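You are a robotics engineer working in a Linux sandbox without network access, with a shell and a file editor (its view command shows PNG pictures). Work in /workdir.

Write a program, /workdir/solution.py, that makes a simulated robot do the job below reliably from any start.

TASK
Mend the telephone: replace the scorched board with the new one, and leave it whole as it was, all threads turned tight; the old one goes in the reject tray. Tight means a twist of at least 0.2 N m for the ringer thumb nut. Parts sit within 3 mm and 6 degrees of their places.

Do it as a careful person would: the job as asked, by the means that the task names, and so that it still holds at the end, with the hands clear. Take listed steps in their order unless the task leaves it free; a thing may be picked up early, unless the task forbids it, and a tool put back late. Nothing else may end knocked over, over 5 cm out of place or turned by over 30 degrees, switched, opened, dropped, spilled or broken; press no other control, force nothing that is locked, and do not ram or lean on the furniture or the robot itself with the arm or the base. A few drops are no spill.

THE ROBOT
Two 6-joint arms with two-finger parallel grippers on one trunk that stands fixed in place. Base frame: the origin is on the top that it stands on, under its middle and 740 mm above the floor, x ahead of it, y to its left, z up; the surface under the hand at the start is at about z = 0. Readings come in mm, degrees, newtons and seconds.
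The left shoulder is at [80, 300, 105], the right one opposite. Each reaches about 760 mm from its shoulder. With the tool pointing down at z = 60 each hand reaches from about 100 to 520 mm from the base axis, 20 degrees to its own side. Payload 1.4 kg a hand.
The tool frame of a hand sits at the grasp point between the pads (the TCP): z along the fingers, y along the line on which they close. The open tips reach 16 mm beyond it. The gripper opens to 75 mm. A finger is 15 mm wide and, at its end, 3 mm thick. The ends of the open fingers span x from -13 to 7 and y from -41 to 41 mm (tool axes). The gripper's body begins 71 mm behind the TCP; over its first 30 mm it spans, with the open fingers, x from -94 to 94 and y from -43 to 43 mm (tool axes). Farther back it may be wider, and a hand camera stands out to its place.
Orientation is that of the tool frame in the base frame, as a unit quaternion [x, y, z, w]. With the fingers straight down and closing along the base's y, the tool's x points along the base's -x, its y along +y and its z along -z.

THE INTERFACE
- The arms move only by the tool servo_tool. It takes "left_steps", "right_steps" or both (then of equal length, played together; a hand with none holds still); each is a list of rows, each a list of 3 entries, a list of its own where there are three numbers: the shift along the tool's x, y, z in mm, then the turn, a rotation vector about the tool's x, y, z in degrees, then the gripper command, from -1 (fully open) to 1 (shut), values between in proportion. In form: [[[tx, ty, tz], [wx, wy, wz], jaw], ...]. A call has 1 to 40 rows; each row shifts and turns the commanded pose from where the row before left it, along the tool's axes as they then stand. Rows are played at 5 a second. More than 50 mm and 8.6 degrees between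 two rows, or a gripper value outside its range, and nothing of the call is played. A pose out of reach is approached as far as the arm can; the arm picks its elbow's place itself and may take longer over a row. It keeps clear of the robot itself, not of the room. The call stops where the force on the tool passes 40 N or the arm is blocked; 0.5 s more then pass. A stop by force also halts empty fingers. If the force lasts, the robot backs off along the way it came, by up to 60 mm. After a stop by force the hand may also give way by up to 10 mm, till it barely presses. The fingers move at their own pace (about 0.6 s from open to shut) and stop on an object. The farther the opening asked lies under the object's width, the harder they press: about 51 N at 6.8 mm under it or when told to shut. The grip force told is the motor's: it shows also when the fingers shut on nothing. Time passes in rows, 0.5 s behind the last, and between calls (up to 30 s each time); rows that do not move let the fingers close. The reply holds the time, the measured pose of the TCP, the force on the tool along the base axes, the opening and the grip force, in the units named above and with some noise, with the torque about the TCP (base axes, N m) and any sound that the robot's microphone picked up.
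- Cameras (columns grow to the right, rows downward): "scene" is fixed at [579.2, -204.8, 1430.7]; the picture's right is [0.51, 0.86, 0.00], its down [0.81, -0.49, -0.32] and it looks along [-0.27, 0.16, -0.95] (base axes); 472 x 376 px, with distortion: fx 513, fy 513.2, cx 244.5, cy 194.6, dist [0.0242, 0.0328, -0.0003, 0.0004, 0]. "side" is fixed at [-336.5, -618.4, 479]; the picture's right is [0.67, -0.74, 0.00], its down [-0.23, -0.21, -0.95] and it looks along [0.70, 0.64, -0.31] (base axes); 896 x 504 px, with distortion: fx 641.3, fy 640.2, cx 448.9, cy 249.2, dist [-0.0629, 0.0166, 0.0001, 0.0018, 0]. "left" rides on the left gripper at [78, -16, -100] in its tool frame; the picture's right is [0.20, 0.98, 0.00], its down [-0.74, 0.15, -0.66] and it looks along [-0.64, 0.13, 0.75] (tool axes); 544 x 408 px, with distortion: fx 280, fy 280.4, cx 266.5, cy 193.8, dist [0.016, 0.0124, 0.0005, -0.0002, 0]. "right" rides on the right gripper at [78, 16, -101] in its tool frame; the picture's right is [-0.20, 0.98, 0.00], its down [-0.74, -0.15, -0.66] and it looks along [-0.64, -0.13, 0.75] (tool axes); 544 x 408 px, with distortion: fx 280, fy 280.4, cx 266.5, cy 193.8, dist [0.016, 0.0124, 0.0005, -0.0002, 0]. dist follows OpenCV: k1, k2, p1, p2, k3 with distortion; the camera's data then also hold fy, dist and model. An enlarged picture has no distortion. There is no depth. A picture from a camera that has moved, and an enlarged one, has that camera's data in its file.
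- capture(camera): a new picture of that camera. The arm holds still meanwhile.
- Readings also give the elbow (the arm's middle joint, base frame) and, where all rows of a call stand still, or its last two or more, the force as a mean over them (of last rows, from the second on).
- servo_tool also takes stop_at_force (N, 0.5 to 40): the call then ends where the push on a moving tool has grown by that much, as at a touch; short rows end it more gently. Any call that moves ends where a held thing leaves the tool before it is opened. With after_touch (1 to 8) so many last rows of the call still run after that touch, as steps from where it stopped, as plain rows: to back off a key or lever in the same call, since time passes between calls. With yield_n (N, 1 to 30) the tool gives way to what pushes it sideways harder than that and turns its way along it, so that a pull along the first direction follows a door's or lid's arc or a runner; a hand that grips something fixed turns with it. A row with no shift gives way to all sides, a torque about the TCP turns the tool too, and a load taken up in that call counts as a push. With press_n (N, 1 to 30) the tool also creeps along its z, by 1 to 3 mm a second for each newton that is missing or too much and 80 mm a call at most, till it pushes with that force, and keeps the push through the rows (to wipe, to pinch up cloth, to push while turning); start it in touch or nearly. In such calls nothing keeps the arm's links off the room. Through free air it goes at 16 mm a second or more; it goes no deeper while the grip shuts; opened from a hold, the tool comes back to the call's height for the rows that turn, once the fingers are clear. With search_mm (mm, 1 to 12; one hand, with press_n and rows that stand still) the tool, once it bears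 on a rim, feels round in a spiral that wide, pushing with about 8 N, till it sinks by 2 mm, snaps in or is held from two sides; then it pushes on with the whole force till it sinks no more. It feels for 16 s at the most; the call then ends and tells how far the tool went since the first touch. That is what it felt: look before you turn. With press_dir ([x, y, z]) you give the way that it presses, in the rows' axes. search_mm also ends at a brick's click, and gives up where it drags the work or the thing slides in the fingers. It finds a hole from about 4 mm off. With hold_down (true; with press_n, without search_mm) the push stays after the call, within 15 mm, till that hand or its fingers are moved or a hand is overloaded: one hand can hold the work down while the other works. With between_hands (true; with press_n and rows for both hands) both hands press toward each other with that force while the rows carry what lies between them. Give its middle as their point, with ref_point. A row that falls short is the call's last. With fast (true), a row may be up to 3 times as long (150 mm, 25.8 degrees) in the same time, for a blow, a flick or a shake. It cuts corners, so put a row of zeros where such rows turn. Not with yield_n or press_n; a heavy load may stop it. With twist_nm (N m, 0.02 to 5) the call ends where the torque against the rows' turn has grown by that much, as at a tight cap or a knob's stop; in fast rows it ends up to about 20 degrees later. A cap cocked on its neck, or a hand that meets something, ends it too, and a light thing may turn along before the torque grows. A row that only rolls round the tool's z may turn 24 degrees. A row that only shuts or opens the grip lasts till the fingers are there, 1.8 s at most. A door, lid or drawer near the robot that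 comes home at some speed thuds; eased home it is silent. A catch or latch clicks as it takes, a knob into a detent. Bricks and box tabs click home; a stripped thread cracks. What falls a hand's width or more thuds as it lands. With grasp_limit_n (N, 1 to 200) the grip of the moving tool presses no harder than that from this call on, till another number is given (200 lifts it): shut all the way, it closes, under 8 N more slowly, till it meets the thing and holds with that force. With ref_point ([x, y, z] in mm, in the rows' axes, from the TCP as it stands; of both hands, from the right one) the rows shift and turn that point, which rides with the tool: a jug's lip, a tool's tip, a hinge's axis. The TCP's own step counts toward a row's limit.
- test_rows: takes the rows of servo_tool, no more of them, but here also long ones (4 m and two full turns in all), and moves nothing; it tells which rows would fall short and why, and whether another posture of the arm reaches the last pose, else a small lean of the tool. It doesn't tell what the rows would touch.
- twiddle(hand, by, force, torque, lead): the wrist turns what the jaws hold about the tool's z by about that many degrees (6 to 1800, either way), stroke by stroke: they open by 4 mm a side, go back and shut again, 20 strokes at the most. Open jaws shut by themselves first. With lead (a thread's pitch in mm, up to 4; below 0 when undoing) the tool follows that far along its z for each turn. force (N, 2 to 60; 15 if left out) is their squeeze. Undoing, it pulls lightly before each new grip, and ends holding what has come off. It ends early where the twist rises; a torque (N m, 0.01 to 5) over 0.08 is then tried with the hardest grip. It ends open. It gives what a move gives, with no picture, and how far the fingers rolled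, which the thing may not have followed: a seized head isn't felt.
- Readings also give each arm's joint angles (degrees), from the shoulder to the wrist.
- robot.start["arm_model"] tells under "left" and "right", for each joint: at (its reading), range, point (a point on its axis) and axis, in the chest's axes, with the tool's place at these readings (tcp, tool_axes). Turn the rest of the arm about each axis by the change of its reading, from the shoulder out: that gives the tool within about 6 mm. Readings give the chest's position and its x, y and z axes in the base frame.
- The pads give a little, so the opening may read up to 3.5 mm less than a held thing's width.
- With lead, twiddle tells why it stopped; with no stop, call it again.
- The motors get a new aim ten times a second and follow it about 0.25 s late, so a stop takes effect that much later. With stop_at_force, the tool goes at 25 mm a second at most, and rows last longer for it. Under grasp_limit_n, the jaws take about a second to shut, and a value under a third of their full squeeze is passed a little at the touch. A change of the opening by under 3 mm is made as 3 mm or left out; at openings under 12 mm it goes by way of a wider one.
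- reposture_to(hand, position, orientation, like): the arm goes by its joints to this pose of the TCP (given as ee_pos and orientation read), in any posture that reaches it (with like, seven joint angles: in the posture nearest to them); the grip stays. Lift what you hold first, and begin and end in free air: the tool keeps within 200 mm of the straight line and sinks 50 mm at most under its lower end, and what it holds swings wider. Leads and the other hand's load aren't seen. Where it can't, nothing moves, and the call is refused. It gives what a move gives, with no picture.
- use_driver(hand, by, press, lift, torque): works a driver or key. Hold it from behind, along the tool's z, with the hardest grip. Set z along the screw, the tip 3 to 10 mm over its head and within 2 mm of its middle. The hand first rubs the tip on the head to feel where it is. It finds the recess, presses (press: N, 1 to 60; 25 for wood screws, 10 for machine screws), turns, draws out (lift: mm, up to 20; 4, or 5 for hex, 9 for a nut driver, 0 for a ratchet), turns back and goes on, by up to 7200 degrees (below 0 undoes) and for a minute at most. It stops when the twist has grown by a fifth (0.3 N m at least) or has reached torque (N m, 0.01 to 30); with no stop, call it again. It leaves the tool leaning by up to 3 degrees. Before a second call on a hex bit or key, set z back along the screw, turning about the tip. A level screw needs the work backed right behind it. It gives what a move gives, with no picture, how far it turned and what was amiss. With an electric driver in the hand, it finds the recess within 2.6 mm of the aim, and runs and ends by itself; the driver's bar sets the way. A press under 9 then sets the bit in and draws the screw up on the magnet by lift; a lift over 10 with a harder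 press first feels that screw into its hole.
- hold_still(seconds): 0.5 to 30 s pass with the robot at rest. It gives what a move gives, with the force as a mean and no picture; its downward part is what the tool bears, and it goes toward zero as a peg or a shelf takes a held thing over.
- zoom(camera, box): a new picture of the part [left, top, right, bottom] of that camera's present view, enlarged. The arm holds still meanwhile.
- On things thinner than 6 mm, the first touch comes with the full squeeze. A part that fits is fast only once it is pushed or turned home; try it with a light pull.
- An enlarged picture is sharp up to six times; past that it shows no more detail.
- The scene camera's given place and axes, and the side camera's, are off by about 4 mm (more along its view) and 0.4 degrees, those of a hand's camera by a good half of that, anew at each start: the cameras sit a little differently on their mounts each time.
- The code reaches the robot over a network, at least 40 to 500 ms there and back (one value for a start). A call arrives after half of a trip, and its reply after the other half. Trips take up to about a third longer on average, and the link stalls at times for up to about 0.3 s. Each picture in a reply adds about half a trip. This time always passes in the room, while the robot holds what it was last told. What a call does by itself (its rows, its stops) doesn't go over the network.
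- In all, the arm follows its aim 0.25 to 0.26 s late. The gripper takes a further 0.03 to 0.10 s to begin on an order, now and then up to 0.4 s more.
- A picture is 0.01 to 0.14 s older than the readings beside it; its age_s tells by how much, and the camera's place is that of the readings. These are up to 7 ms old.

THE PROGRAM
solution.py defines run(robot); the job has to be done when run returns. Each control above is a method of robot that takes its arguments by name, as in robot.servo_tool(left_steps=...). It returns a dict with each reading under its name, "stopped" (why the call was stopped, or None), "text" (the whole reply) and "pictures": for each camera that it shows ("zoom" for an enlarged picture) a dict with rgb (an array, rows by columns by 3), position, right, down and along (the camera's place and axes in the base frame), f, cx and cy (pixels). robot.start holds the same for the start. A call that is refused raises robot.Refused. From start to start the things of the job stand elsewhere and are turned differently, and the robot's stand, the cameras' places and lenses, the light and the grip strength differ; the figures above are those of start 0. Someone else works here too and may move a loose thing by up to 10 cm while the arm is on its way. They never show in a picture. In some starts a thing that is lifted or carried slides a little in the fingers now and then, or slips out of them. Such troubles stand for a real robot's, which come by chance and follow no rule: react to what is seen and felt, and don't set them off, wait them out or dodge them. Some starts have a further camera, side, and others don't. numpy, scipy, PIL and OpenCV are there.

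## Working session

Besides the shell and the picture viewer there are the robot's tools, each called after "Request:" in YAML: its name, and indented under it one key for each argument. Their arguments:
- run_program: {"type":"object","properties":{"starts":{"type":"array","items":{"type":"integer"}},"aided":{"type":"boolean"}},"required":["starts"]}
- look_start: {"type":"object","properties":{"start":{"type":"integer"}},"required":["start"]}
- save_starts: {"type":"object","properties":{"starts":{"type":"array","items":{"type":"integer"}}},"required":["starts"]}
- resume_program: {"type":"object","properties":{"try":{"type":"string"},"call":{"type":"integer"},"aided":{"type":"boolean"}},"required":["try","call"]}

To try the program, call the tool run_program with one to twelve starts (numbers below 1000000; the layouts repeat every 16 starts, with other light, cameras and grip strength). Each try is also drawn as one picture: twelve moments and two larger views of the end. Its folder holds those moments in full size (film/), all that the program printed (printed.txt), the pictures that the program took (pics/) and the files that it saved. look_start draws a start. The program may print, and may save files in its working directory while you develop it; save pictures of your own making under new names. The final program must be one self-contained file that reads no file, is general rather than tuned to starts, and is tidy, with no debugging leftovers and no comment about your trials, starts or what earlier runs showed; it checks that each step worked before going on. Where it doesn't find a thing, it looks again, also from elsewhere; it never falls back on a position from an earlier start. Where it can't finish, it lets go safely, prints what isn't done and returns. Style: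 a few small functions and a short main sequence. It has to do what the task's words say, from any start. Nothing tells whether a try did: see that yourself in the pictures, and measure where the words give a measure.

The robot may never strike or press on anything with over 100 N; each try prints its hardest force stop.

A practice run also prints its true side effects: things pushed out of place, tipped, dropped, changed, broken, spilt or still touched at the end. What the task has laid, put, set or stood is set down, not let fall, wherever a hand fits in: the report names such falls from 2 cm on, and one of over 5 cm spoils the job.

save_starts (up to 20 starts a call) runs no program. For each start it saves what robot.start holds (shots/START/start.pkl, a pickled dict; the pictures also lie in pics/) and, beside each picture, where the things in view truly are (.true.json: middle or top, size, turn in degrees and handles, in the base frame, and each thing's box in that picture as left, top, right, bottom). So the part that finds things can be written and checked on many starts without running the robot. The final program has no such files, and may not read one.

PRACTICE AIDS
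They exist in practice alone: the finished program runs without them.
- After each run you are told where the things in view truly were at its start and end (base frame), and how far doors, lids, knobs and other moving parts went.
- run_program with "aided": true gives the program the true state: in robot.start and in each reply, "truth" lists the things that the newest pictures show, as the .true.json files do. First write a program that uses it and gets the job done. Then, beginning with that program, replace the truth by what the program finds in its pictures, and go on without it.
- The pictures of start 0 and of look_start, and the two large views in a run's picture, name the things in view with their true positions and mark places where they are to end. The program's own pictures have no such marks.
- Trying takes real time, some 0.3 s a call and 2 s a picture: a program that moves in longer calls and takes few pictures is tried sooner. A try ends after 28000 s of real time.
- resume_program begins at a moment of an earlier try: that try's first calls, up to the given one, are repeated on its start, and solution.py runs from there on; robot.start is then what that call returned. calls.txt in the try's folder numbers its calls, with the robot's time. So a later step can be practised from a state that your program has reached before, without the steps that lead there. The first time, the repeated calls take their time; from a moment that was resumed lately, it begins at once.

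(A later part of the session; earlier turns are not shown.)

```bash
cd /workdir && cat dev/p4_bench.py dev/p5_plan.py
```

```text
# ---------------------------------------------------------------- what is where

CELL = 10
GRID = np.stack(np.meshgrid(np.arange(-300, 900, CELL), np.arange(-1100, 1200, CELL), 0, indexing="ij"), -1)[:, :, 0].astype(float)
ALL_ROUND = np.arange(0, 360, 12)
HOME, FOLDED = np.array([0, -32, 105, 80, 0, 0]), np.array([0, -10, 100, 80, 0, 0])
WHOLE_PHONE = {"base": np.eye(4), **{name: frame(seat) for name, seat in SEATS.items() if name != "new board"}}
LOW_THINGS = 45


class Bench:
    """The robot and what it knows: the poses of the things not in a hand, which sit in the telephone, where the table is bare."""

    def __init__(self, robot):
        self.robot, self.arms = robot, [Arm(robot, side) for side in ("left", "right")]
        self.poses, self.seated, self.strays = {}, set(WHOLE_PHONE), set()
        self.headroom, self.walls, self.places = None, None, {}
        self.chance = np.random.default_rng(0)

    def root(self, name):
        return "base" if name in self.seated else name

    def footing(self, name):
        """The level frame on the table under the pile that a thing lies in."""
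        return level(self.poses[self.root(name)], 0)

    def pile(self, name):
        """The things that lie in one pile with this one, as poses on its footing."""
        return {n: inv(self.footing(name)) @ M for n, M in self.poses.items() if self.root(n) == self.root(name)}

    def shift(self, name, footing):
        self.poses.update({n: footing @ offset for n, offset in self.pile(name).items()})

    def holder(self, name):
        return next((arm for arm in self.arms if arm.held == name), None)

    def seat(self, name):
        return self.poses["base"] @ frame(SEATS[name])

    def shapes(self, but=()):
        return [(SHAPES[name], M) for name, M in self.poses.items() if name not in but]

    def overview(self):
        """A new picture of the scene camera, with the robot and what it holds masked out."""
        view = View(self.robot.capture(camera="scene")["pictures"]["scene"])
        view.cover(lathe([(55, 0), (55, 60)]), 5)
        for arm in self.arms:
            view.cover(put(arm.foot, lathe([(50, 0), (55, 200)])), 5)
            view.cover(put(arm.foot, box(80, 200, 0, 3)), 5)
            for *centre, radius in arm.balls(arm.q):
                view.cover(centre + lathe([(1, 0)], sides=4), radius + 14)
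            if arm.held:
                view.cover(put(arm.load(), SHAPES[arm.held].points), 15)
        return view

    def obstacles(self, arm, but):
        """Boxes (pose, low corner, high corner) that this arm has to keep clear of, the other arm being at home."""
        other = self.arms[arm is self.arms[0]]
        along = other.foot @ spin(2, other.home[0])
        balls = other.balls(other.home)
        P, r = put(inv(along), balls[:, :3]), balls[:, 3:]
        return [(M, SHAPES[name].low, SHAPES[name].high) for name, M in self.poses.items() if name not in (*but, "leaflet")] + [
            (self.poses["leaflet"] @ SHEET, (-220, -10, 0), (220, 120, 310)), (np.eye(4), (-250, -55, 0), (55, 55, 800)),
            (np.eye(4), (-250, -150, 0), (15, 150, 160)),
            (frame((self.walls[0], 0, 0)), (0, -2000, 0), (500, 2000, 2000)), (frame((0, self.walls[1], 0)), (-2000, 0, 0), (2000, 500, 2000)),
            (along, (P - r).min(0), (P + r).max(0)), (other.foot, (-55, -55, 0), (55, 55, 300))]

    def room(self, arm, q, load=None, but=(), floor=LOW_THINGS):
        """The least gap between the arm, with its load (name, pose in hand), and all else, for each of a stack of postures."""
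        balls = arm.balls(q)
        if load:
            shape = SHAPES[load[0]]
            points = put(arm.pose(q) @ load[1], shape.hull)
            balls = np.concatenate([balls, np.pad(points, ((0, 0), (0, 0), (0, 1)))], 1)
        own = gap(balls[:, ARM_BALLS:], arm.foot, (-56, -56, 0), (56, 56, 220))
        return np.min([gap(balls, *thing) for thing in self.obstacles(arm, but)] + [own, (balls[..., 2] - balls[..., 3]).min(1) - floor], axis=0)


def gap(balls, M, low, high):
    P = put(inv(M), balls[..., :3])
    beyond = np.maximum(low - P, P - high)
    return (norm(np.maximum(beyond, 0), axis=-1) + np.minimum(beyond.max(-1), 0) - balls[..., 3]).min(-1)


def cells(name, M, margin):
    """The cells of the grid under and round a thing."""
    P = put(inv(M), GRID)[..., :2]
    return ((P > SHAPES[name].low[:2] - margin) & (P < SHAPES[name].high[:2] + margin)).all(2)


def bare_cells(view):
    """The cells of the grid that a scene picture shows to be bare table."""
    uv = view.pixels(GRID)
    shown, tones = view.shows(uv), sample(cv2.GaussianBlur(tone(view.rgb), (0, 0), 0.6), uv)
    near = tones[shown & (abs(GRID[..., :2] - (200, 0)) < (200, 500)).all(2)]
    usual = np.median(near[near[:, 2] < np.median(near[:, 2])], axis=0)
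    bare = shown & (norm((tones - usual) * (0.25, 1, 1), axis=2) < 0.12)
    return cv2.morphologyEx(bare.astype(np.uint8), cv2.MORPH_OPEN, np.ones((3, 3))) > 0


def search(view, shape, centres, radius, others, turns=ALL_ROUND):
    """Look for a thing round each of these poses, from coarse to fine. Gives the best score and pose."""
    step = min(20, 0.3 * (shape.high - shape.low)[:2].min())
    found = sorted((scan(view, shape, M, radius, turns, step, others, 300) for M in centres), key=lambda match: -match[0])
    found = [scan(view, shape, M, 2 * step, turns - turns[len(turns) // 2], step / 2, others, 500) for _, M in found[:3]]
    return scan(view, shape, max(found, key=lambda match: match[0])[1], step, np.arange(-9, 10, 3), step / 5, others, 800)


def look_round_arms(bench):
    """One scene picture, pieced together from several with the arms in different postures."""
    view = bench.overview()
    for arm in bench.arms:
        arm.home = HOME + (arm.q[0], 0, 0, 0, 0, 0)
        arm.follow([arm.q - (0, 12, 0, 0, 0, 0), arm.home])
    for swing in (35, 0):
        for arm in bench.arms:
            folded = FOLDED + (arm.home[0], 0, 0, 0, 0, 0)
            arm.follow([folded, folded - (swing * arm.sign, 0, 0, 0, 0, 0) if swing else arm.home])
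        later = bench.overview()
        view.rgb, view.clear = np.where(later.clear[..., None], later.rgb, view.rgb), view.clear | later.clear
    return view


def open_table(bench, whole, unexplained, bare):
    """The bare cells, with the hidden ones among them that aren't near anything unknown."""
    def near(mask, distance):
        return cv2.distanceTransform((~mask).astype(np.uint8), cv2.DIST_L2, 5) * CELL < distance

    uv = whole.pixels(GRID)
    on_table = ((GRID >= GRID[bare].min(0)) & (GRID <= GRID[bare].max(0))).all(2) & (sample(whole.lit, uv, cv2.INTER_NEAREST) > 0)
    strange = cv2.morphologyEx((unexplained.shows(uv) & ~bare).astype(np.uint8), cv2.MORPH_OPEN, np.ones((3, 3))) > 0
    fixed = [norm(GRID, axis=2) < 60, put(inv(bench.poses["leaflet"]), GRID)[..., 1] > -96] 
    fixed[1] &= abs(put(inv(bench.poses["leaflet"]), GRID)[..., 0]) < 215
    fixed += [(abs(GRID - arm.foot[:3, 3])[..., :2] < (45, 105)).all(2) for arm in bench.arms]
    return (bare | (on_table & near(bare, 150) & ~near(strange, 60))) & ~np.any(fixed, axis=0)


def survey(bench):
    """Find the things, the bare table and the walls at its far edges."""
    reach = np.vstack([arm.balls(arm.q) for arm in bench.arms])
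    whole = look_round_arms(bench)
    bare, view = bare_cells(whole), copy(whole)
    low, high = GRID[bare].min(0), GRID[bare].max(0)
    bench.walls = np.maximum(high[:2], (reach[:, :2] + reach[:, 3:]).max(0))
    view.clear = view.clear & view.region(rect(*(high - low)[:2], 0, *(high + low)[:2] / 2), 0)
    tiles = [frame((x, y, 0)) for x in (130, 400) for y in np.arange(-540, 1000, 270)]
    for pile in ({"tray": np.eye(4)}, {"pad": np.eye(4), "new board": frame((0, 0, 8))}, WHOLE_PHONE, {"leaflet": np.eye(4)}):
        shape = joined(pile)
        if "leaflet" in pile:
            behind = [frame((bench.walls[0] - 150, bench.poses["base"][1, 3] + y, 0), -90) for y in range(-300, 301, 150)]
            score, M = search(view, shape, behind, 120, bench.shapes(), np.arange(-20, 21, 5))
        else:
            score, M = search(view, shape, tiles, 200, bench.shapes())
        M = level(fit(whole, shape, M, spread((15, 15, 0.1), (0.01, 0.01, 6)), bench.shapes(), reaches=(10, 6, 3))[0], 0)
        bench.poses.update({name: M @ offset for name, offset in pile.items()})
        if "new board" in pile:
            M = fit(whole, SHAPES["new board"], bench.poses["new board"], spread((5, 5, 0.1), (0.01, 0.01, 4)), reaches=(4, 3))[0]
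            bench.poses["new board"] = level(M, 8)
        view.cover(put(M, shape.points), 15)
    bench.headroom = np.where(open_table(bench, whole, view, bare), 999, 0)


# ---------------------------------------------------------------- choosing grips, places and ways

PAD = np.array([-3, 0, 10])
BOARD_GRIPS = [((0, 7.8, 13), heading, 27.7 if heading % 180 else 21.5, 44) for heading in (0, 90, 180, 270)]
NUT_HEAD, NUT_WIDTH, NUT_WIDE = (0, 0, 30), 23.5, 44
NUT_GRIPS = [(NUT_HEAD, heading, NUT_WIDTH, NUT_WIDE) for heading in range(0, 360, 60)]
# Where the pads touch, the hand's heading, the thing's width there, and how wide the jaws open for it.
GRIPS = {"handset": [((0, 0, 34), heading, 34.4, 52) for heading in (0, 180)],
         "housing": [((0, 52, 72), heading, 21.3, 32) for heading in (0, 180)],
         "keypad": [((0, 0, 17), heading, 55.2, 72) for heading in (90, 270)],
         "ringer": [((x, 0, 11), heading, 41, 54) for x in (-22.4, 22.4) for heading in (0, 180)],
         "scorched board": BOARD_GRIPS, "new board": BOARD_GRIPS, "left nut": NUT_GRIPS, "right nut": NUT_GRIPS}
TAKEN_OFF = ("handset", "housing", "keypad", *NUTS, "ringer", "scorched board")
BULKY_FIRST = ("scorched board", "new board", "housing", "handset", "keypad", "ringer", *NUTS)
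LEAST_LIFT, NEAR, STEEP, STEEPEST = {"handset": 47, "housing": 58, "keypad": 42}, 18, 30, 48
Grip, Move = namedtuple("Grip", "arm hand width wide tilt"), namedtuple("Move", "cost grip goal")
Sweep = namedtuple("Sweep", "cost low high arm tilt")


def hand_at(point, heading, tilt):
    return tool(point, heading, tilt) @ frame(-PAD)


def grips(bench, name, steepest):
    """All ways to hold a thing, with the hand's pose in the thing's frame."""
    fallen = name in bench.poses and lean_of(bench.poses[name]) > 30
    tilts = range(0, 1 + (steepest if "board" in name or fallen else STEEP), 6)
    for arm, tilt, (point, heading, width, wide) in product(bench.arms, tilts, GRIPS[name]):
        between_cradles = frame((7 - 0.33 * tilt if name == "housing" else 0, 0, 0))
        yield Grip(arm, hand_at(point, heading, tilt) @ between_cradles, width, wide, tilt)


def hover(arm, name, M, hand):
    """The hand's pose over its grip on a thing, or a stack of them: well up or, where reach is short, just clear and leaning outward."""
    best, point = raised(M, np.maximum(73 - M[..., 2, 3], 58)) @ hand, (M @ hand)[..., :3, 3]
    outward = frame(point, np.degrees(np.arctan2(point[..., 1] - arm.foot[1, 3], point[..., 0] - arm.foot[0, 3])))
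    for lean in (0, 2, 4, 6, 8):
        short = leeway(arm.posture(best)) < 6
        if short.any():
            leaning = outward @ spin(1, -lean) @ inv(outward) @ M
            lift = M[..., 2, 3] + LEAST_LIFT.get(name, 32) - put(leaning, SHAPES[name].hull)[..., 2].min(-1)
            best = np.where(short[..., None, None], raised(leaning, lift) @ hand, best)
    return best


def effort(bench, name, grip, poses, among=()):
    """How awkward it is to have a thing at each of these poses and to lift it from there; inf where it can't be done."""
    arm, cost, but = grip.arm, np.full(len(poses), np.inf), (name, "pad", *among)
    low, near, clear = (arm.posture(raised(poses, lift) @ grip.hand) for lift in (0, NEAR, LEAST_LIFT.get(name, 32)))
    high = arm.posture(hover(arm, name, poses, grip.hand))
    can = leeway(np.array([low, near, high])).min(0) > 3
    if can.any():
        room = np.minimum(bench.room(arm, low[can], None, but, -99), bench.room(arm, high[can], (name, inv(grip.hand)), but, -99))
        spare, reach = leeway(np.array([low[can], clear[can]])).min(0), norm(poses[can, :2, 3] - arm.foot[:2, 3], axis=1)
        cost[can] = np.clip(14 - spare, 0, 20) / 4 + np.maximum(30 - room, 0) / 10 + reach / 400 + (grip.tilt / 25) ** 2
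        cost[can] += np.where(room > 6, 0, np.inf)
    return cost


def choose_sweep(bench, name, arm, tilt):
    """The best run of headings, in the telephone's frame, for turning a nut with this arm and tilt."""
    headings, sweeps = np.arange(0, 720, 10), [Sweep(np.inf, 0, 0, arm, tilt)]
    hands = bench.seat(name) @ spin(2, headings) @ hand_at(NUT_HEAD, 0, tilt)
    q = arm.posture(hands)
    spare = np.minimum(leeway(q), leeway(arm.posture(raised(hands, NEAR))))
    can = spare > 5
    if can.any():
        can[can] = bench.room(arm, q[can], None, (*bench.seated, name, "pad"), -99) > 8
    for run in (slice(first, first + count) for first, count in product(range(36), (19, 16, 13, 10, 7))):
        if can[run].all():
            sway, roll = abs(np.diff(q[run, :3], axis=0)).mean(), abs(q[run, 5].mean())
            sweeps.append(Sweep(80 / len(q[run]) + 2 * sway + max(14 - spare[run].min(), 0) / 4 + roll / 100, *headings[run][[0, -1]], arm, tilt))
    return min(sweeps)


def usable(bench, name, steepest):
    """The grips in which a thing can be had now, each with its effort; that of a nut includes the turning."""
    holder = bench.holder(name)
    if holder:
        return [(0, holder.grip._replace(hand=inv(holder.in_hand)))]
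    ways = [(effort(bench, name, grip, bench.poses[name][None], bench.pile(name))[0], grip) for grip in grips(bench, name, steepest)]
    if name in NUTS and lean_of(bench.poses[name]) < 30:
        turning = {way: choose_sweep(bench, name, *way).cost for way in {(grip.arm, grip.tilt) for _, grip in ways}}
        ways = [(cost + turning[grip.arm, grip.tilt], grip) for cost, grip in ways]
    return [way for way in ways if way[0] < np.inf]


def alike(name, M):
    """The poses in which a thing looks the same as at this one."""
    return M @ spin(2, np.arange(0, 360, 30 if name in NUTS else 360))


def goals_of(bench, name):
    """The poses in which a thing may end, and the things among which it then lies."""
    if name == "scorched board":
        return np.array([bench.poses["tray"] @ frame((0, 0, 4), yaw) for yaw in (0, 180, -12, 12, 168, 192)]), ["tray"]
    return alike(name, bench.seat(name)), bench.seated


def choose_grip(bench, name, goals, among=(), steepest=STEEP):
    """The easiest way to bring a thing to one of the goals in one grip."""
    best = Move(np.inf, None, None)
    for now, grip in usable(bench, name, steepest):
        if now < best.cost:
            cost = now + effort(bench, name, grip, goals, among)
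            if cost.min() < best.cost:
                best = Move(cost.min(), grip, goals[cost.argmin()])
    return best


def free_room(bench, name, poses):
    """How far a thing on the table at each of these poses is from the nearest cell that isn't free."""
    free = bench.headroom > SHAPES[name].high[2]
    for other, M in bench.poses.items():
        if other != name and other != "leaflet":
            free &= ~cells(other, M, 0)
    room = cv2.distanceTransform(free.astype(np.uint8), cv2.DIST_L2, 5) * CELL - CELL / 2
    return sample(room, (put(poses, SHAPES[name].hull) - GRID[0, 0])[..., 1::-1] / CELL).min(1)


def choose_spot(bench, name, whim):
    """The easiest way to put a thing down on the table so that it can be brought to its goal from there."""
    near = GRID[(bench.headroom > 0) & (norm(GRID - bench.poses["base"][:3, 3], axis=2) < 700)]
    poses = frame(bench.chance.choice(near, 30000) + bench.chance.uniform(-5, 5, (30000, 3)) * (1, 1, 0), bench.chance.uniform(0, 360, 30000))
    room = free_room(bench, name, poses)
    cost = np.maximum(25 + 0.4 * SHAPES[name].high[2] - room, 0) / 12 + norm(poses[:, :3, 3] - bench.poses["base"][:3, 3], axis=1) / 300
    poses, cost = poses[room > 12][:600], cost[room > 12][:600]
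    bringers = usable(bench, name, STEEPEST)
    takers = [(effort(bench, name, grip, *goals_of(bench, name)).min(), grip) for grip in grips(bench, name, STEEP)]
    there, back = (np.array([first + effort(bench, name, grip, poses) for first, grip in ways if first < np.inf]) for ways in (bringers, takers))
    cost = cost + there.min(0, initial=np.inf) + back.min(0, initial=np.inf) + whim * bench.chance.random(len(poses))
    if not np.isfinite(cost).any():
        return Move(np.inf, None, None)
    return Move(cost.min(), bringers[there[:, cost.argmin()].argmin()][1], poses[cost.argmin()])


def headroom_left(bench, name, move):
    """How tall a thing may be in each cell if this move is to stay possible."""
    headroom, arm = np.where(cells(name, move.goal, 0), 0, bench.headroom), move.grip.arm
    for M in (bench.poses.get(name, move.goal), move.goal):
        for *centre, radius in arm.balls(arm.posture(M @ move.grip.hand))[ARM_BALLS:]:
            under = norm(GRID[..., :2] - centre[:2], axis=2) < radius
            headroom[under] = np.minimum(headroom[under], centre[2] - radius - 10)
    return headroom


def needs_regrip(bench, name):
    """Whether a thing has to be put down on the way to its goal; a nut can be started only from a true grip."""
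    holder = bench.holder(name)
    if name in NUTS and holder:
        return holder.grip.tilt > STEEP or has_moved(inv(holder.in_hand), holder.grip.hand, 4.5, 6)
    return choose_grip(bench, name, *goals_of(bench, name)).cost > (12 if "board" in name else 99)


def draft(bench, names, whim):
    """A place on the table for each of these things that needs one, or None. A board needs one if no single grip will do."""
    then, places = copy(bench), {}
    for name in sorted(names, key=BULKY_FIRST.index):
        gone = set(names[:names.index(name)])
        then.poses = {**{n: M for n, M in bench.poses.items() if n not in gone}, **{n: M for n, M in places.items() if n in gone}}
        then.seated = bench.seated - gone
        if "board" not in name or needs_regrip(then, name):
            move = choose_spot(then, name, whim)
            if not move.grip:
                return None
            if name != "new board":
                then.headroom = headroom_left(then, name, move)
            places[name], then.poses[name], then.seated = move.goal, move.goal, then.seated - {name}
        if "board" in name and not bench.holder(name):
            then.headroom = headroom_left(then, name, choose_grip(then, name, *goals_of(then, name)))
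    return places


def plan_places(bench, first):
    """Share out the table among this thing and those that have yet to be taken off the telephone."""
    names = [first] + [name for name in TAKEN_OFF if name != first and {name, "scorched board"} <= bench.seated]
    for whim in (0, 2, 4, 6, 8, 10):
        places = draft(bench, names, whim)
        if places is not None:
            bench.places = places
            return
    raise Trouble("there is no room on the table")


def way_aside(bench, name):
    """The move that takes a thing to its place on the table, with the places shared out anew if that one won't do."""
    for anew in (False, True):
        if anew:
            plan_places(bench, name)
        if name in bench.places and free_room(bench, name, bench.places[name][None])[0] > 4:
            move = choose_grip(bench, name, alike(name, bench.places[name]), steepest=STEEPEST)
            if move.grip:
                return move
    raise Trouble(f"there is no place for the {name}")


def find_way(bench, arm, goal):
    """Postures that lead to the goal clear of everything: straight there, or by others tried from both ends."""
    start, load = arm.goal, arm.held and (arm.held, arm.in_hand)
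    ends = np.array([start, goal])
    at_ends = bench.room(arm, ends, load)

    def clear(a, b):
        q = finely([a, b], 3)
        needed = np.minimum(18, (at_ends - 3 + 0.6 * abs(q[:, None, :4] - ends[:, :4]).max(2)).min(1))
        return (bench.room(arm, q, load) > needed).all()

    def extended(ways, via):
        nearest = sorted(ways[1:], key=lambda way: norm(way[-1] - via))[:2]
        return next((way + [via] for way in ways[:1] + nearest if clear(way[-1], via)), None)

    if clear(start, goal):
        return [goal]
    vias = start + bench.chance.uniform(-0.1, 1.1, (1500, 6)) * (goal - start)
    vias[:, 1:4] += bench.chance.uniform(0, 1, (1500, 1)) * (HOME - vias)[:, 1:4]
    vias += bench.chance.normal(0, 12, vias.shape)
    vias = vias[leeway(vias) > 3]
    vias = vias[bench.room(arm, vias, load) > 20]
    trees = [[start]], [[goal]]
    for via in vias[np.argsort(norm(vias[:, None] - ends, axis=2).sum(1))]:
        out, back = (extended(ways, via) for ways in trees)
        if out and back:
            return out[1:] + back[-2::-1]
        for ways, way in zip(trees, (out, back)):
            ways += [way] if way else []
    raise Trouble(f"there is no clear way for the {arm.side} arm")


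def go_home(bench, arm):
    if abs(arm.q - arm.home).max() > 3:
        arm.follow(find_way(bench, arm, arm.home))


def travel(bench, arm, goal):
    """Bring an arm to a posture, the other one having made room."""
    go_home(bench, bench.arms[arm is bench.arms[0]])
    if leeway(goal) < 0:
        raise Trouble("the place is out of reach")
    arm.follow(find_way(bench, arm, goal), 25 if arm.held else 35)


def viewpoints(bench, arm, point, near, far):
    """Postures, well clear of everything, in which the hand's camera has this point in view beyond the fingers."""
    q = bench.chance.uniform((-40, -35, 40, 30, -25, -100), (40, 50, 140, 84, 25, 100), (40000, 6))
    q[:, 0] += np.degrees(np.arctan2(*(point - arm.foot[:3, 3])[1::-1]))
    hands = arm.pose(q)
    x, y, depth = put(inv(hands @ arm.mount), point).T
    q = q[(abs(x) < 0.45 * depth) & (abs(y + 0.32 * depth) < 0.2 * depth) & (depth > near) & (depth < far) & (hands[:, 2, 2] < -0.75) & (leeway(q) > 3)]
    q = q[:400]
    return q[bench.room(arm, q) > 40] if len(q) else q
```

```bash
cd /workdir && sed -n 1,290p dev/p6_skills.py
```

```text
# ---------------------------------------------------------------- looking with a hand's camera

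def around(bench, arm, but):
    """All that may hide something from the hand's camera, as (shape, pose)."""
    held = [(SHAPES[arm.held], arm.load())] if arm.held and arm.held not in but else []
    return bench.shapes((*but, "tray", "pad")) + [arm.fingers()] + held


def recognise(view, shape, expected, cov, others):
    """The pose of a thing at rest that may have been moved from where it is expected, or None."""
    matches, loose = [], cov + spread((10, 10, 0), (0, 0, 6))
    size = (shape.high - shape.low)[:2].min()
    for radius, turns in ((0, [0]), (30, [-10, -5, 0, 5, 10]), (130, range(-60, 61, 10))):
        start = scan(view, shape, expected, radius, turns, min(max(radius / 12, 3), size / 5), others)[1]
        if radius > 30:
            start = scan(view, shape, start, 12, range(-6, 7, 3), 2, others)[1]
        M, _, edges = fit(view, shape, start, loose, others, reaches=(12, 8, 5, 3))
        matches.append((edges, scan(view, shape, M, 0, [0], 2, others)[0], M))
        edges, colour, M = max(matches, key=lambda match: match[0] * match[1])
        if radius and edges > 0.25 and colour > 0.25:
            M, _, edges = best_fit(view, shape, level(M, expected[2, 3]), loose, others, M @ frame(hops(4, 7)))
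            if edges > 0.3:
                return M
    return None


def look(bench, arm, name, view=None, just_seen=False):
    """Find a thing at rest, by the whole pile that it lies in, and learn the arm's errors from it. Gives the thing's pose."""
    view, root, pile = view or arm.view(), bench.root(name), bench.pile(name)
    shape, others = joined(pile), around(bench, arm, pile)
    if not arm.mark or arm.mark[0] != root:
        arm.watch(root, bench.footing(name))
    expected, cov, J = arm.expect()
    rough = expected if just_seen else recognise(view, shape, expected, cov, others)
    if rough is None:
        raise Lost(root)
    off = change(expected, rough)
    if off @ np.linalg.solve(cov + spread(1, 0.3), off) > 30:
        if root == "new board" and arm.trained and has_moved(expected, rough, 25, 15):
            raise Lost(root)
        arm.watch(root, level(rough, 0))
        expected, cov, J = arm.expect()
    M = arm.learn(expected, cov, J, *fit(view, shape, expected, cov, others, rough, (4, 3))[:2])
    bench.shift(name, level(M, 0))
    return M @ pile[name]


def see_held(bench, arm, view):
    """Find how the thing in the hand sits between the fingers now, searching more widely if it has slid."""
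    shape, M, pads, fingers = SHAPES[arm.held], arm.load(), inv(arm.in_hand) @ frame(PAD), [arm.fingers()]
    match = fit(view, shape, M, spread((1.5, 0.7, 1.5), (1, 2, 1), pads), fingers)
    if match[2] < 0.8 * arm.likeness or has_moved(M, match[0], 3, 3):
        slides = [M @ pads @ motion((x, 0, z, 0, turn, 0)) @ inv(pads) for x, z, turn in product((-8, -4, 0, 4, 8), (-4, 0, 4, 8), range(-18, 19, 6))]
        match = best_fit(view, shape, M, spread((6, 0.7, 6), (1.5, 10, 1.5), pads), fingers, [match[0], *slides])
    arm.in_hand, arm.likeness = inv(arm.pose()) @ match[0], match[2]


def look_with_load(bench, arm, name, just_seen=False):
    view = arm.view()
    see_held(bench, arm, view)
    return look(bench, arm, name, view, just_seen)


def sight(bench, arm, q, name):
    """How many points of the edges of a thing's pile the camera would see in this posture, along x or y, whichever are fewer."""
    then, view, pile = copy(arm), copy(arm.last_view), bench.pile(name)
    then.q, view.pose = q, arm.pose(q) @ arm.mount
    return abs(outline(view, joined(pile), bench.footing(name), around(bench, then, pile))[1][:, :2]).sum(0).min()


def look_past_load(bench, arm, name, goal):
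    """Carry the thing in the hand toward a goal, stop as far to one side as the camera needs to see the thing named, and look."""
    over = hover(arm, arm.held, goal, inv(arm.in_hand))
    aside = bench.chance.uniform((-300, -300, 0, -90), (300, 300, 120, 90), (1500, 4)) * np.linspace(0, 1, 1500)[:, None] ** 0.3
    q = arm.posture(frame(over[:3, 3] + aside[:, :3], aside[:, 3]) @ frame(-over[:3, 3]) @ over)
    q = q[leeway(q) > 3]
    q = q[bench.room(arm, q, (arm.held, arm.in_hand)) > 15]
    if not len(q):
        raise Trouble(f"the {name} is out of reach")
    worth = [min(sight(bench, arm, one, name), 80) - norm((one - arm.posture(over)) * (1, 1, 1, 1, 1, 0.4)) / 2.5 for one in q[::len(q) // 120 + 1]]
    travel(bench, arm, q[::len(q) // 120 + 1][np.argmax(worth)])
    look_with_load(bench, arm, name)


def look_round(bench, arm, point, count, near=200, far=330):
    """Take the hand to several places, each unlike the others, from which its camera sees this point; pause at each."""
    postures, been = viewpoints(bench, arm, point, near, far), []
    for _ in range(min(count, len(postures))):
        novelty = np.min([norm(postures - q, axis=1) for q in been], axis=0, initial=80) if been else 0
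        travel(bench, arm, postures[(novelty - norm(postures - arm.q, axis=1) / 10).argmax()])
        been.append(arm.q)
        yield arm.view()


def train(bench, arm, name):
    """Before an arm's first use, learn its errors by looking at one thing from several sides."""
    if not arm.trained:
        arm.find_fingers()
        arm.watch(name, bench.footing(name), (3, 3, 1.2))
        for view in look_round(bench, arm, put(bench.poses[name], (0, 0, 20)), 3):
            look(bench, arm, name, view)
        arm.trained = True


def check_way_round(bench, arm, name):
    """A board looks much the same from afar when turned end for end; tell which it is by the last picture."""
    M, others = bench.poses[name], around(bench, arm, [name])
    as_thought, turned = (best_fit(arm.last_view, SHAPES[name], N, spread(2, 1), others, [N])[2] for N in (M, M @ spin(2, 180)))
    if turned > as_thought:
        bench.poses[name], arm.mark = M @ spin(2, 180), None
        raise Trouble(f"the {name} lies the other way round")


def lying(name):
    """The ways in which a thing may lie after a fall."""
    ways = [np.eye(4)] + [spin(1, 102)] * (name in NUTS)
    return [raised(M, -put(M, SHAPES[name].points)[:, 2].min()) for M in ways]


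def identify(view, pile, near, radius, others):
    """Search a close picture for a pile that may lie anyhow. Gives how sure the match is, and the pile's pose."""
    shape, matches = joined(pile), []
    for height in (0, 20, 45, 70) if "base" not in pile else (0,):
        colour, start = search(view, shape, [raised(near, height)], radius, [])
        cov = spread((10, 10, 12), (10, 10, 8)) if "base" not in pile else spread((10, 10, 1), (0.3, 0.3, 8))
        M = fit(view, shape, start, cov, others, reaches=(16, 12, 8, 5, 3))[0]
        M, _, edges = best_fit(view, shape, M, cov, others, M @ frame(hops(4, 7)))
        matches.append((edges * min(scan(view, shape, M, 0, [0], 2, others)[0], 0.6), M))
    return max(matches, key=lambda match: match[0])


def find_again(bench, name):
    """Search for a thing that has been moved or has fallen: from above for where to look, and there with the hands' cameras."""
    last, pile = bench.footing(name), bench.pile(name)
    piles = [pile] if name == "base" else [{name: M} for M in lying(name)]
    for radius in (130, 300, 700):
        for arm in bench.arms:
            go_home(bench, arm)
        above = bench.overview()
        for shape, M in bench.shapes((*pile, "tray", "pad")):
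            above.cover(put(M, shape.points), 0)
        guess = max((search(above, joined(way), [last], radius, []) for way in piles), key=lambda match: match[0])[1]
        for near in (guess, last):
            arm = min(bench.arms, key=lambda arm: norm((arm.foot - near)[:2, 3]) + 200 * (not arm.trained) + 400 * bool(arm.held))
            for view in look_round(bench, arm, put(near, (0, 0, 20)), 2, 220, 380):
                view.clear &= 1 - np.max([view.region(put(arm.pose(), corners), 0) for corners, _, _ in finger_solids(arm.opening)], axis=0)
                sure, M, way = max(((*identify(view, way, near, 110, around(bench, arm, pile)), way) for way in piles), key=lambda match: match[0])
                if sure > 0.17:
                    floor = min((0, 4, 8), key=lambda z: abs(z - M[2, 3]))
                    M = level(M, floor * (name != "base")) if lean_of(M) < 4 and abs(M[2, 3] - floor) < 4 else M
                    bench.poses.update({n: M @ offset for n, offset in way.items()})
                    return bench.strays.discard(name)
    raise Trouble(f"the {name} can't be found")


# ---------------------------------------------------------------- taking and putting

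def reach_for(bench, name, grip):
    """Bring the open fingers round a thing, by eye."""
    arm, planned = grip.arm, bench.poses[name]
    train(bench, arm, bench.root(name))
    arm.jaws = grip.wide
    for _ in range(3):
        M = bench.poses[name]
        travel(bench, arm, arm.posture(hover(arm, name, M, grip.hand)))
        look(bench, arm, name)
        if name == "new board":
            check_way_round(bench, arm, name)
        if has_moved(planned, bench.poses[name], 40, 12):
            raise Trouble(f"the {name} has been moved")
        if not has_moved(M, bench.poses[name], 5, 3):
            break
    arm.glide(raised(bench.poses[name], NEAR + 6) @ grip.hand)
    M = look(bench, arm, name)
    if has_moved(arm.pose(), raised(M, NEAR + 6) @ grip.hand, 2.5, 2):
        arm.settle(raised(M, NEAR + 4) @ grip.hand, 1.5)
    arm.glide(M @ grip.hand, 8)
    if has_moved(arm.pose(), M @ grip.hand, 5, 3):
        arm.relax()
        raise Trouble(f"the fingers met something on the way to the {name}")
    arm.settle(M @ grip.hand, 1)


def shut_on(arm, name, width):
    arm.open_to(0)
    arm.mark = None
    if not width - 5 < arm.opening < width + 2.5:
        raise Trouble(f"the fingers missed the {name}")


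def take(bench, name, grip, M):
    """Note that the shut fingers hold a thing, which is at this pose."""
    arm = grip.arm
    arm.held, arm.grip, arm.in_hand, arm.likeness = name, grip, inv(arm.pose()) @ M, 0
    del bench.poses[name]
    bench.seated.discard(name)


def lift(bench, arm):
    M = arm.load()
    arm.glide(raised(arm.pose(), NEAR), 6, False)
    arm.settle(hover(arm, arm.held, M, inv(arm.in_hand)), 3)
    see_held(bench, arm, arm.view())


def pick(bench, name, grip):
    if not bench.holder(name):
        reach_for(bench, name, grip)
        shut_on(grip.arm, name, grip.width)
        take(bench, name, grip, look(bench, grip.arm, name))
        lift(bench, grip.arm)


def carry(bench, arm, goal):
    travel(bench, arm, arm.posture(hover(arm, arm.held, goal, inv(arm.in_hand))))


def touch_down(arm, M):
    """Lower the thing in the hand toward a pose till something holds it up. Gives how far above that pose it stopped."""
    for depth in (8, 14, 20):
        arm.glide(raised(M, -depth) @ inv(arm.in_hand), 6, False)
        above = arm.pose()[2, 3] - (M @ inv(arm.in_hand))[2, 3]
        if above + depth > 4:
            return above
    raise Trouble(f"nothing holds the {arm.held} up")


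def release(bench, arm, floor):
    """Open the fingers round a thing that stands by itself."""
    arm.relax()
    bench.poses[arm.held] = level(arm.load(), floor)
    arm.held = arm.mark = None
    arm.open_to(arm.grip.wide)


def withdraw(bench, arm, name):
    M, hand = bench.poses[name], inv(bench.poses[name]) @ arm.pose()
    arm.glide(raised(arm.pose(), NEAR), 8)
    arm.glide(hover(arm, name, M, hand))


def set_down(bench, arm, goal):
    """Stand the thing in the hand on the table or in the tray."""
    name = arm.held
    see_held(bench, arm, arm.view())
    arm.settle(raised(goal, 10) @ inv(arm.in_hand), 2.5)
    if touch_down(arm, goal) > 6:
        raise Trouble(f"something is in the way of the {name}")
    release(bench, arm, goal[2, 3])
    withdraw(bench, arm, name)
    look(bench, arm, name)


# ---------------------------------------------------------------- seating parts

def approach(bench, arm, offset):
    """Bring the part in the hand near this pose in the base's frame."""
    look_past_load(bench, arm, "base", bench.seat(arm.held) @ spin(2, yaw_of(offset)))
    carry(bench, arm, bench.seat(arm.held) @ spin(2, yaw_of(offset)))
    arm.glide(bench.poses["base"] @ raised(offset, 2) @ inv(arm.in_hand), 10)


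def line_up(bench, arm, offset):
    """Bring the part in the hand from near by to this pose in the base's frame, by eye. Gives the base's pose."""
    for _ in range(4):
        base = look_with_load(bench, arm, "base", just_seen=True)
        if is_at(arm.load(), base @ offset, 0.9):
            break
        arm.settle(base @ offset @ inv(arm.in_hand), 0.6)
    return base


def misfit(name, M, seat):
    """How far a part is off its seat: sideways, in turn, and upward at its highest corner."""
    offset, shape = inv(seat) @ M, SHAPES[name]
    return norm(offset[:2, 3]), abs(yaw_of(offset)), put(offset, shape.hull * (1, 1, 0))[:, 2].max()


def hops(step, count):
    """Sideways shifts on a honeycomb, from its middle outward."""
    shifts = np.array([(i + j / 2, j * 0.866, 0) for i, j in product(range(-3, 4), repeat=2)]) * step
    return shifts[np.argsort(norm(shifts, axis=1), kind="stable")][:count]


def lower_onto_base(bench, arm, aim):
    """Lower the part in the hand onto its seat, a little to one side after another if it stays up."""
    name = arm.held
    for shift in hops(2.2, 7):
        offset = frame(aim + shift)
        approach(bench, arm, raised(offset, NEAR))
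```

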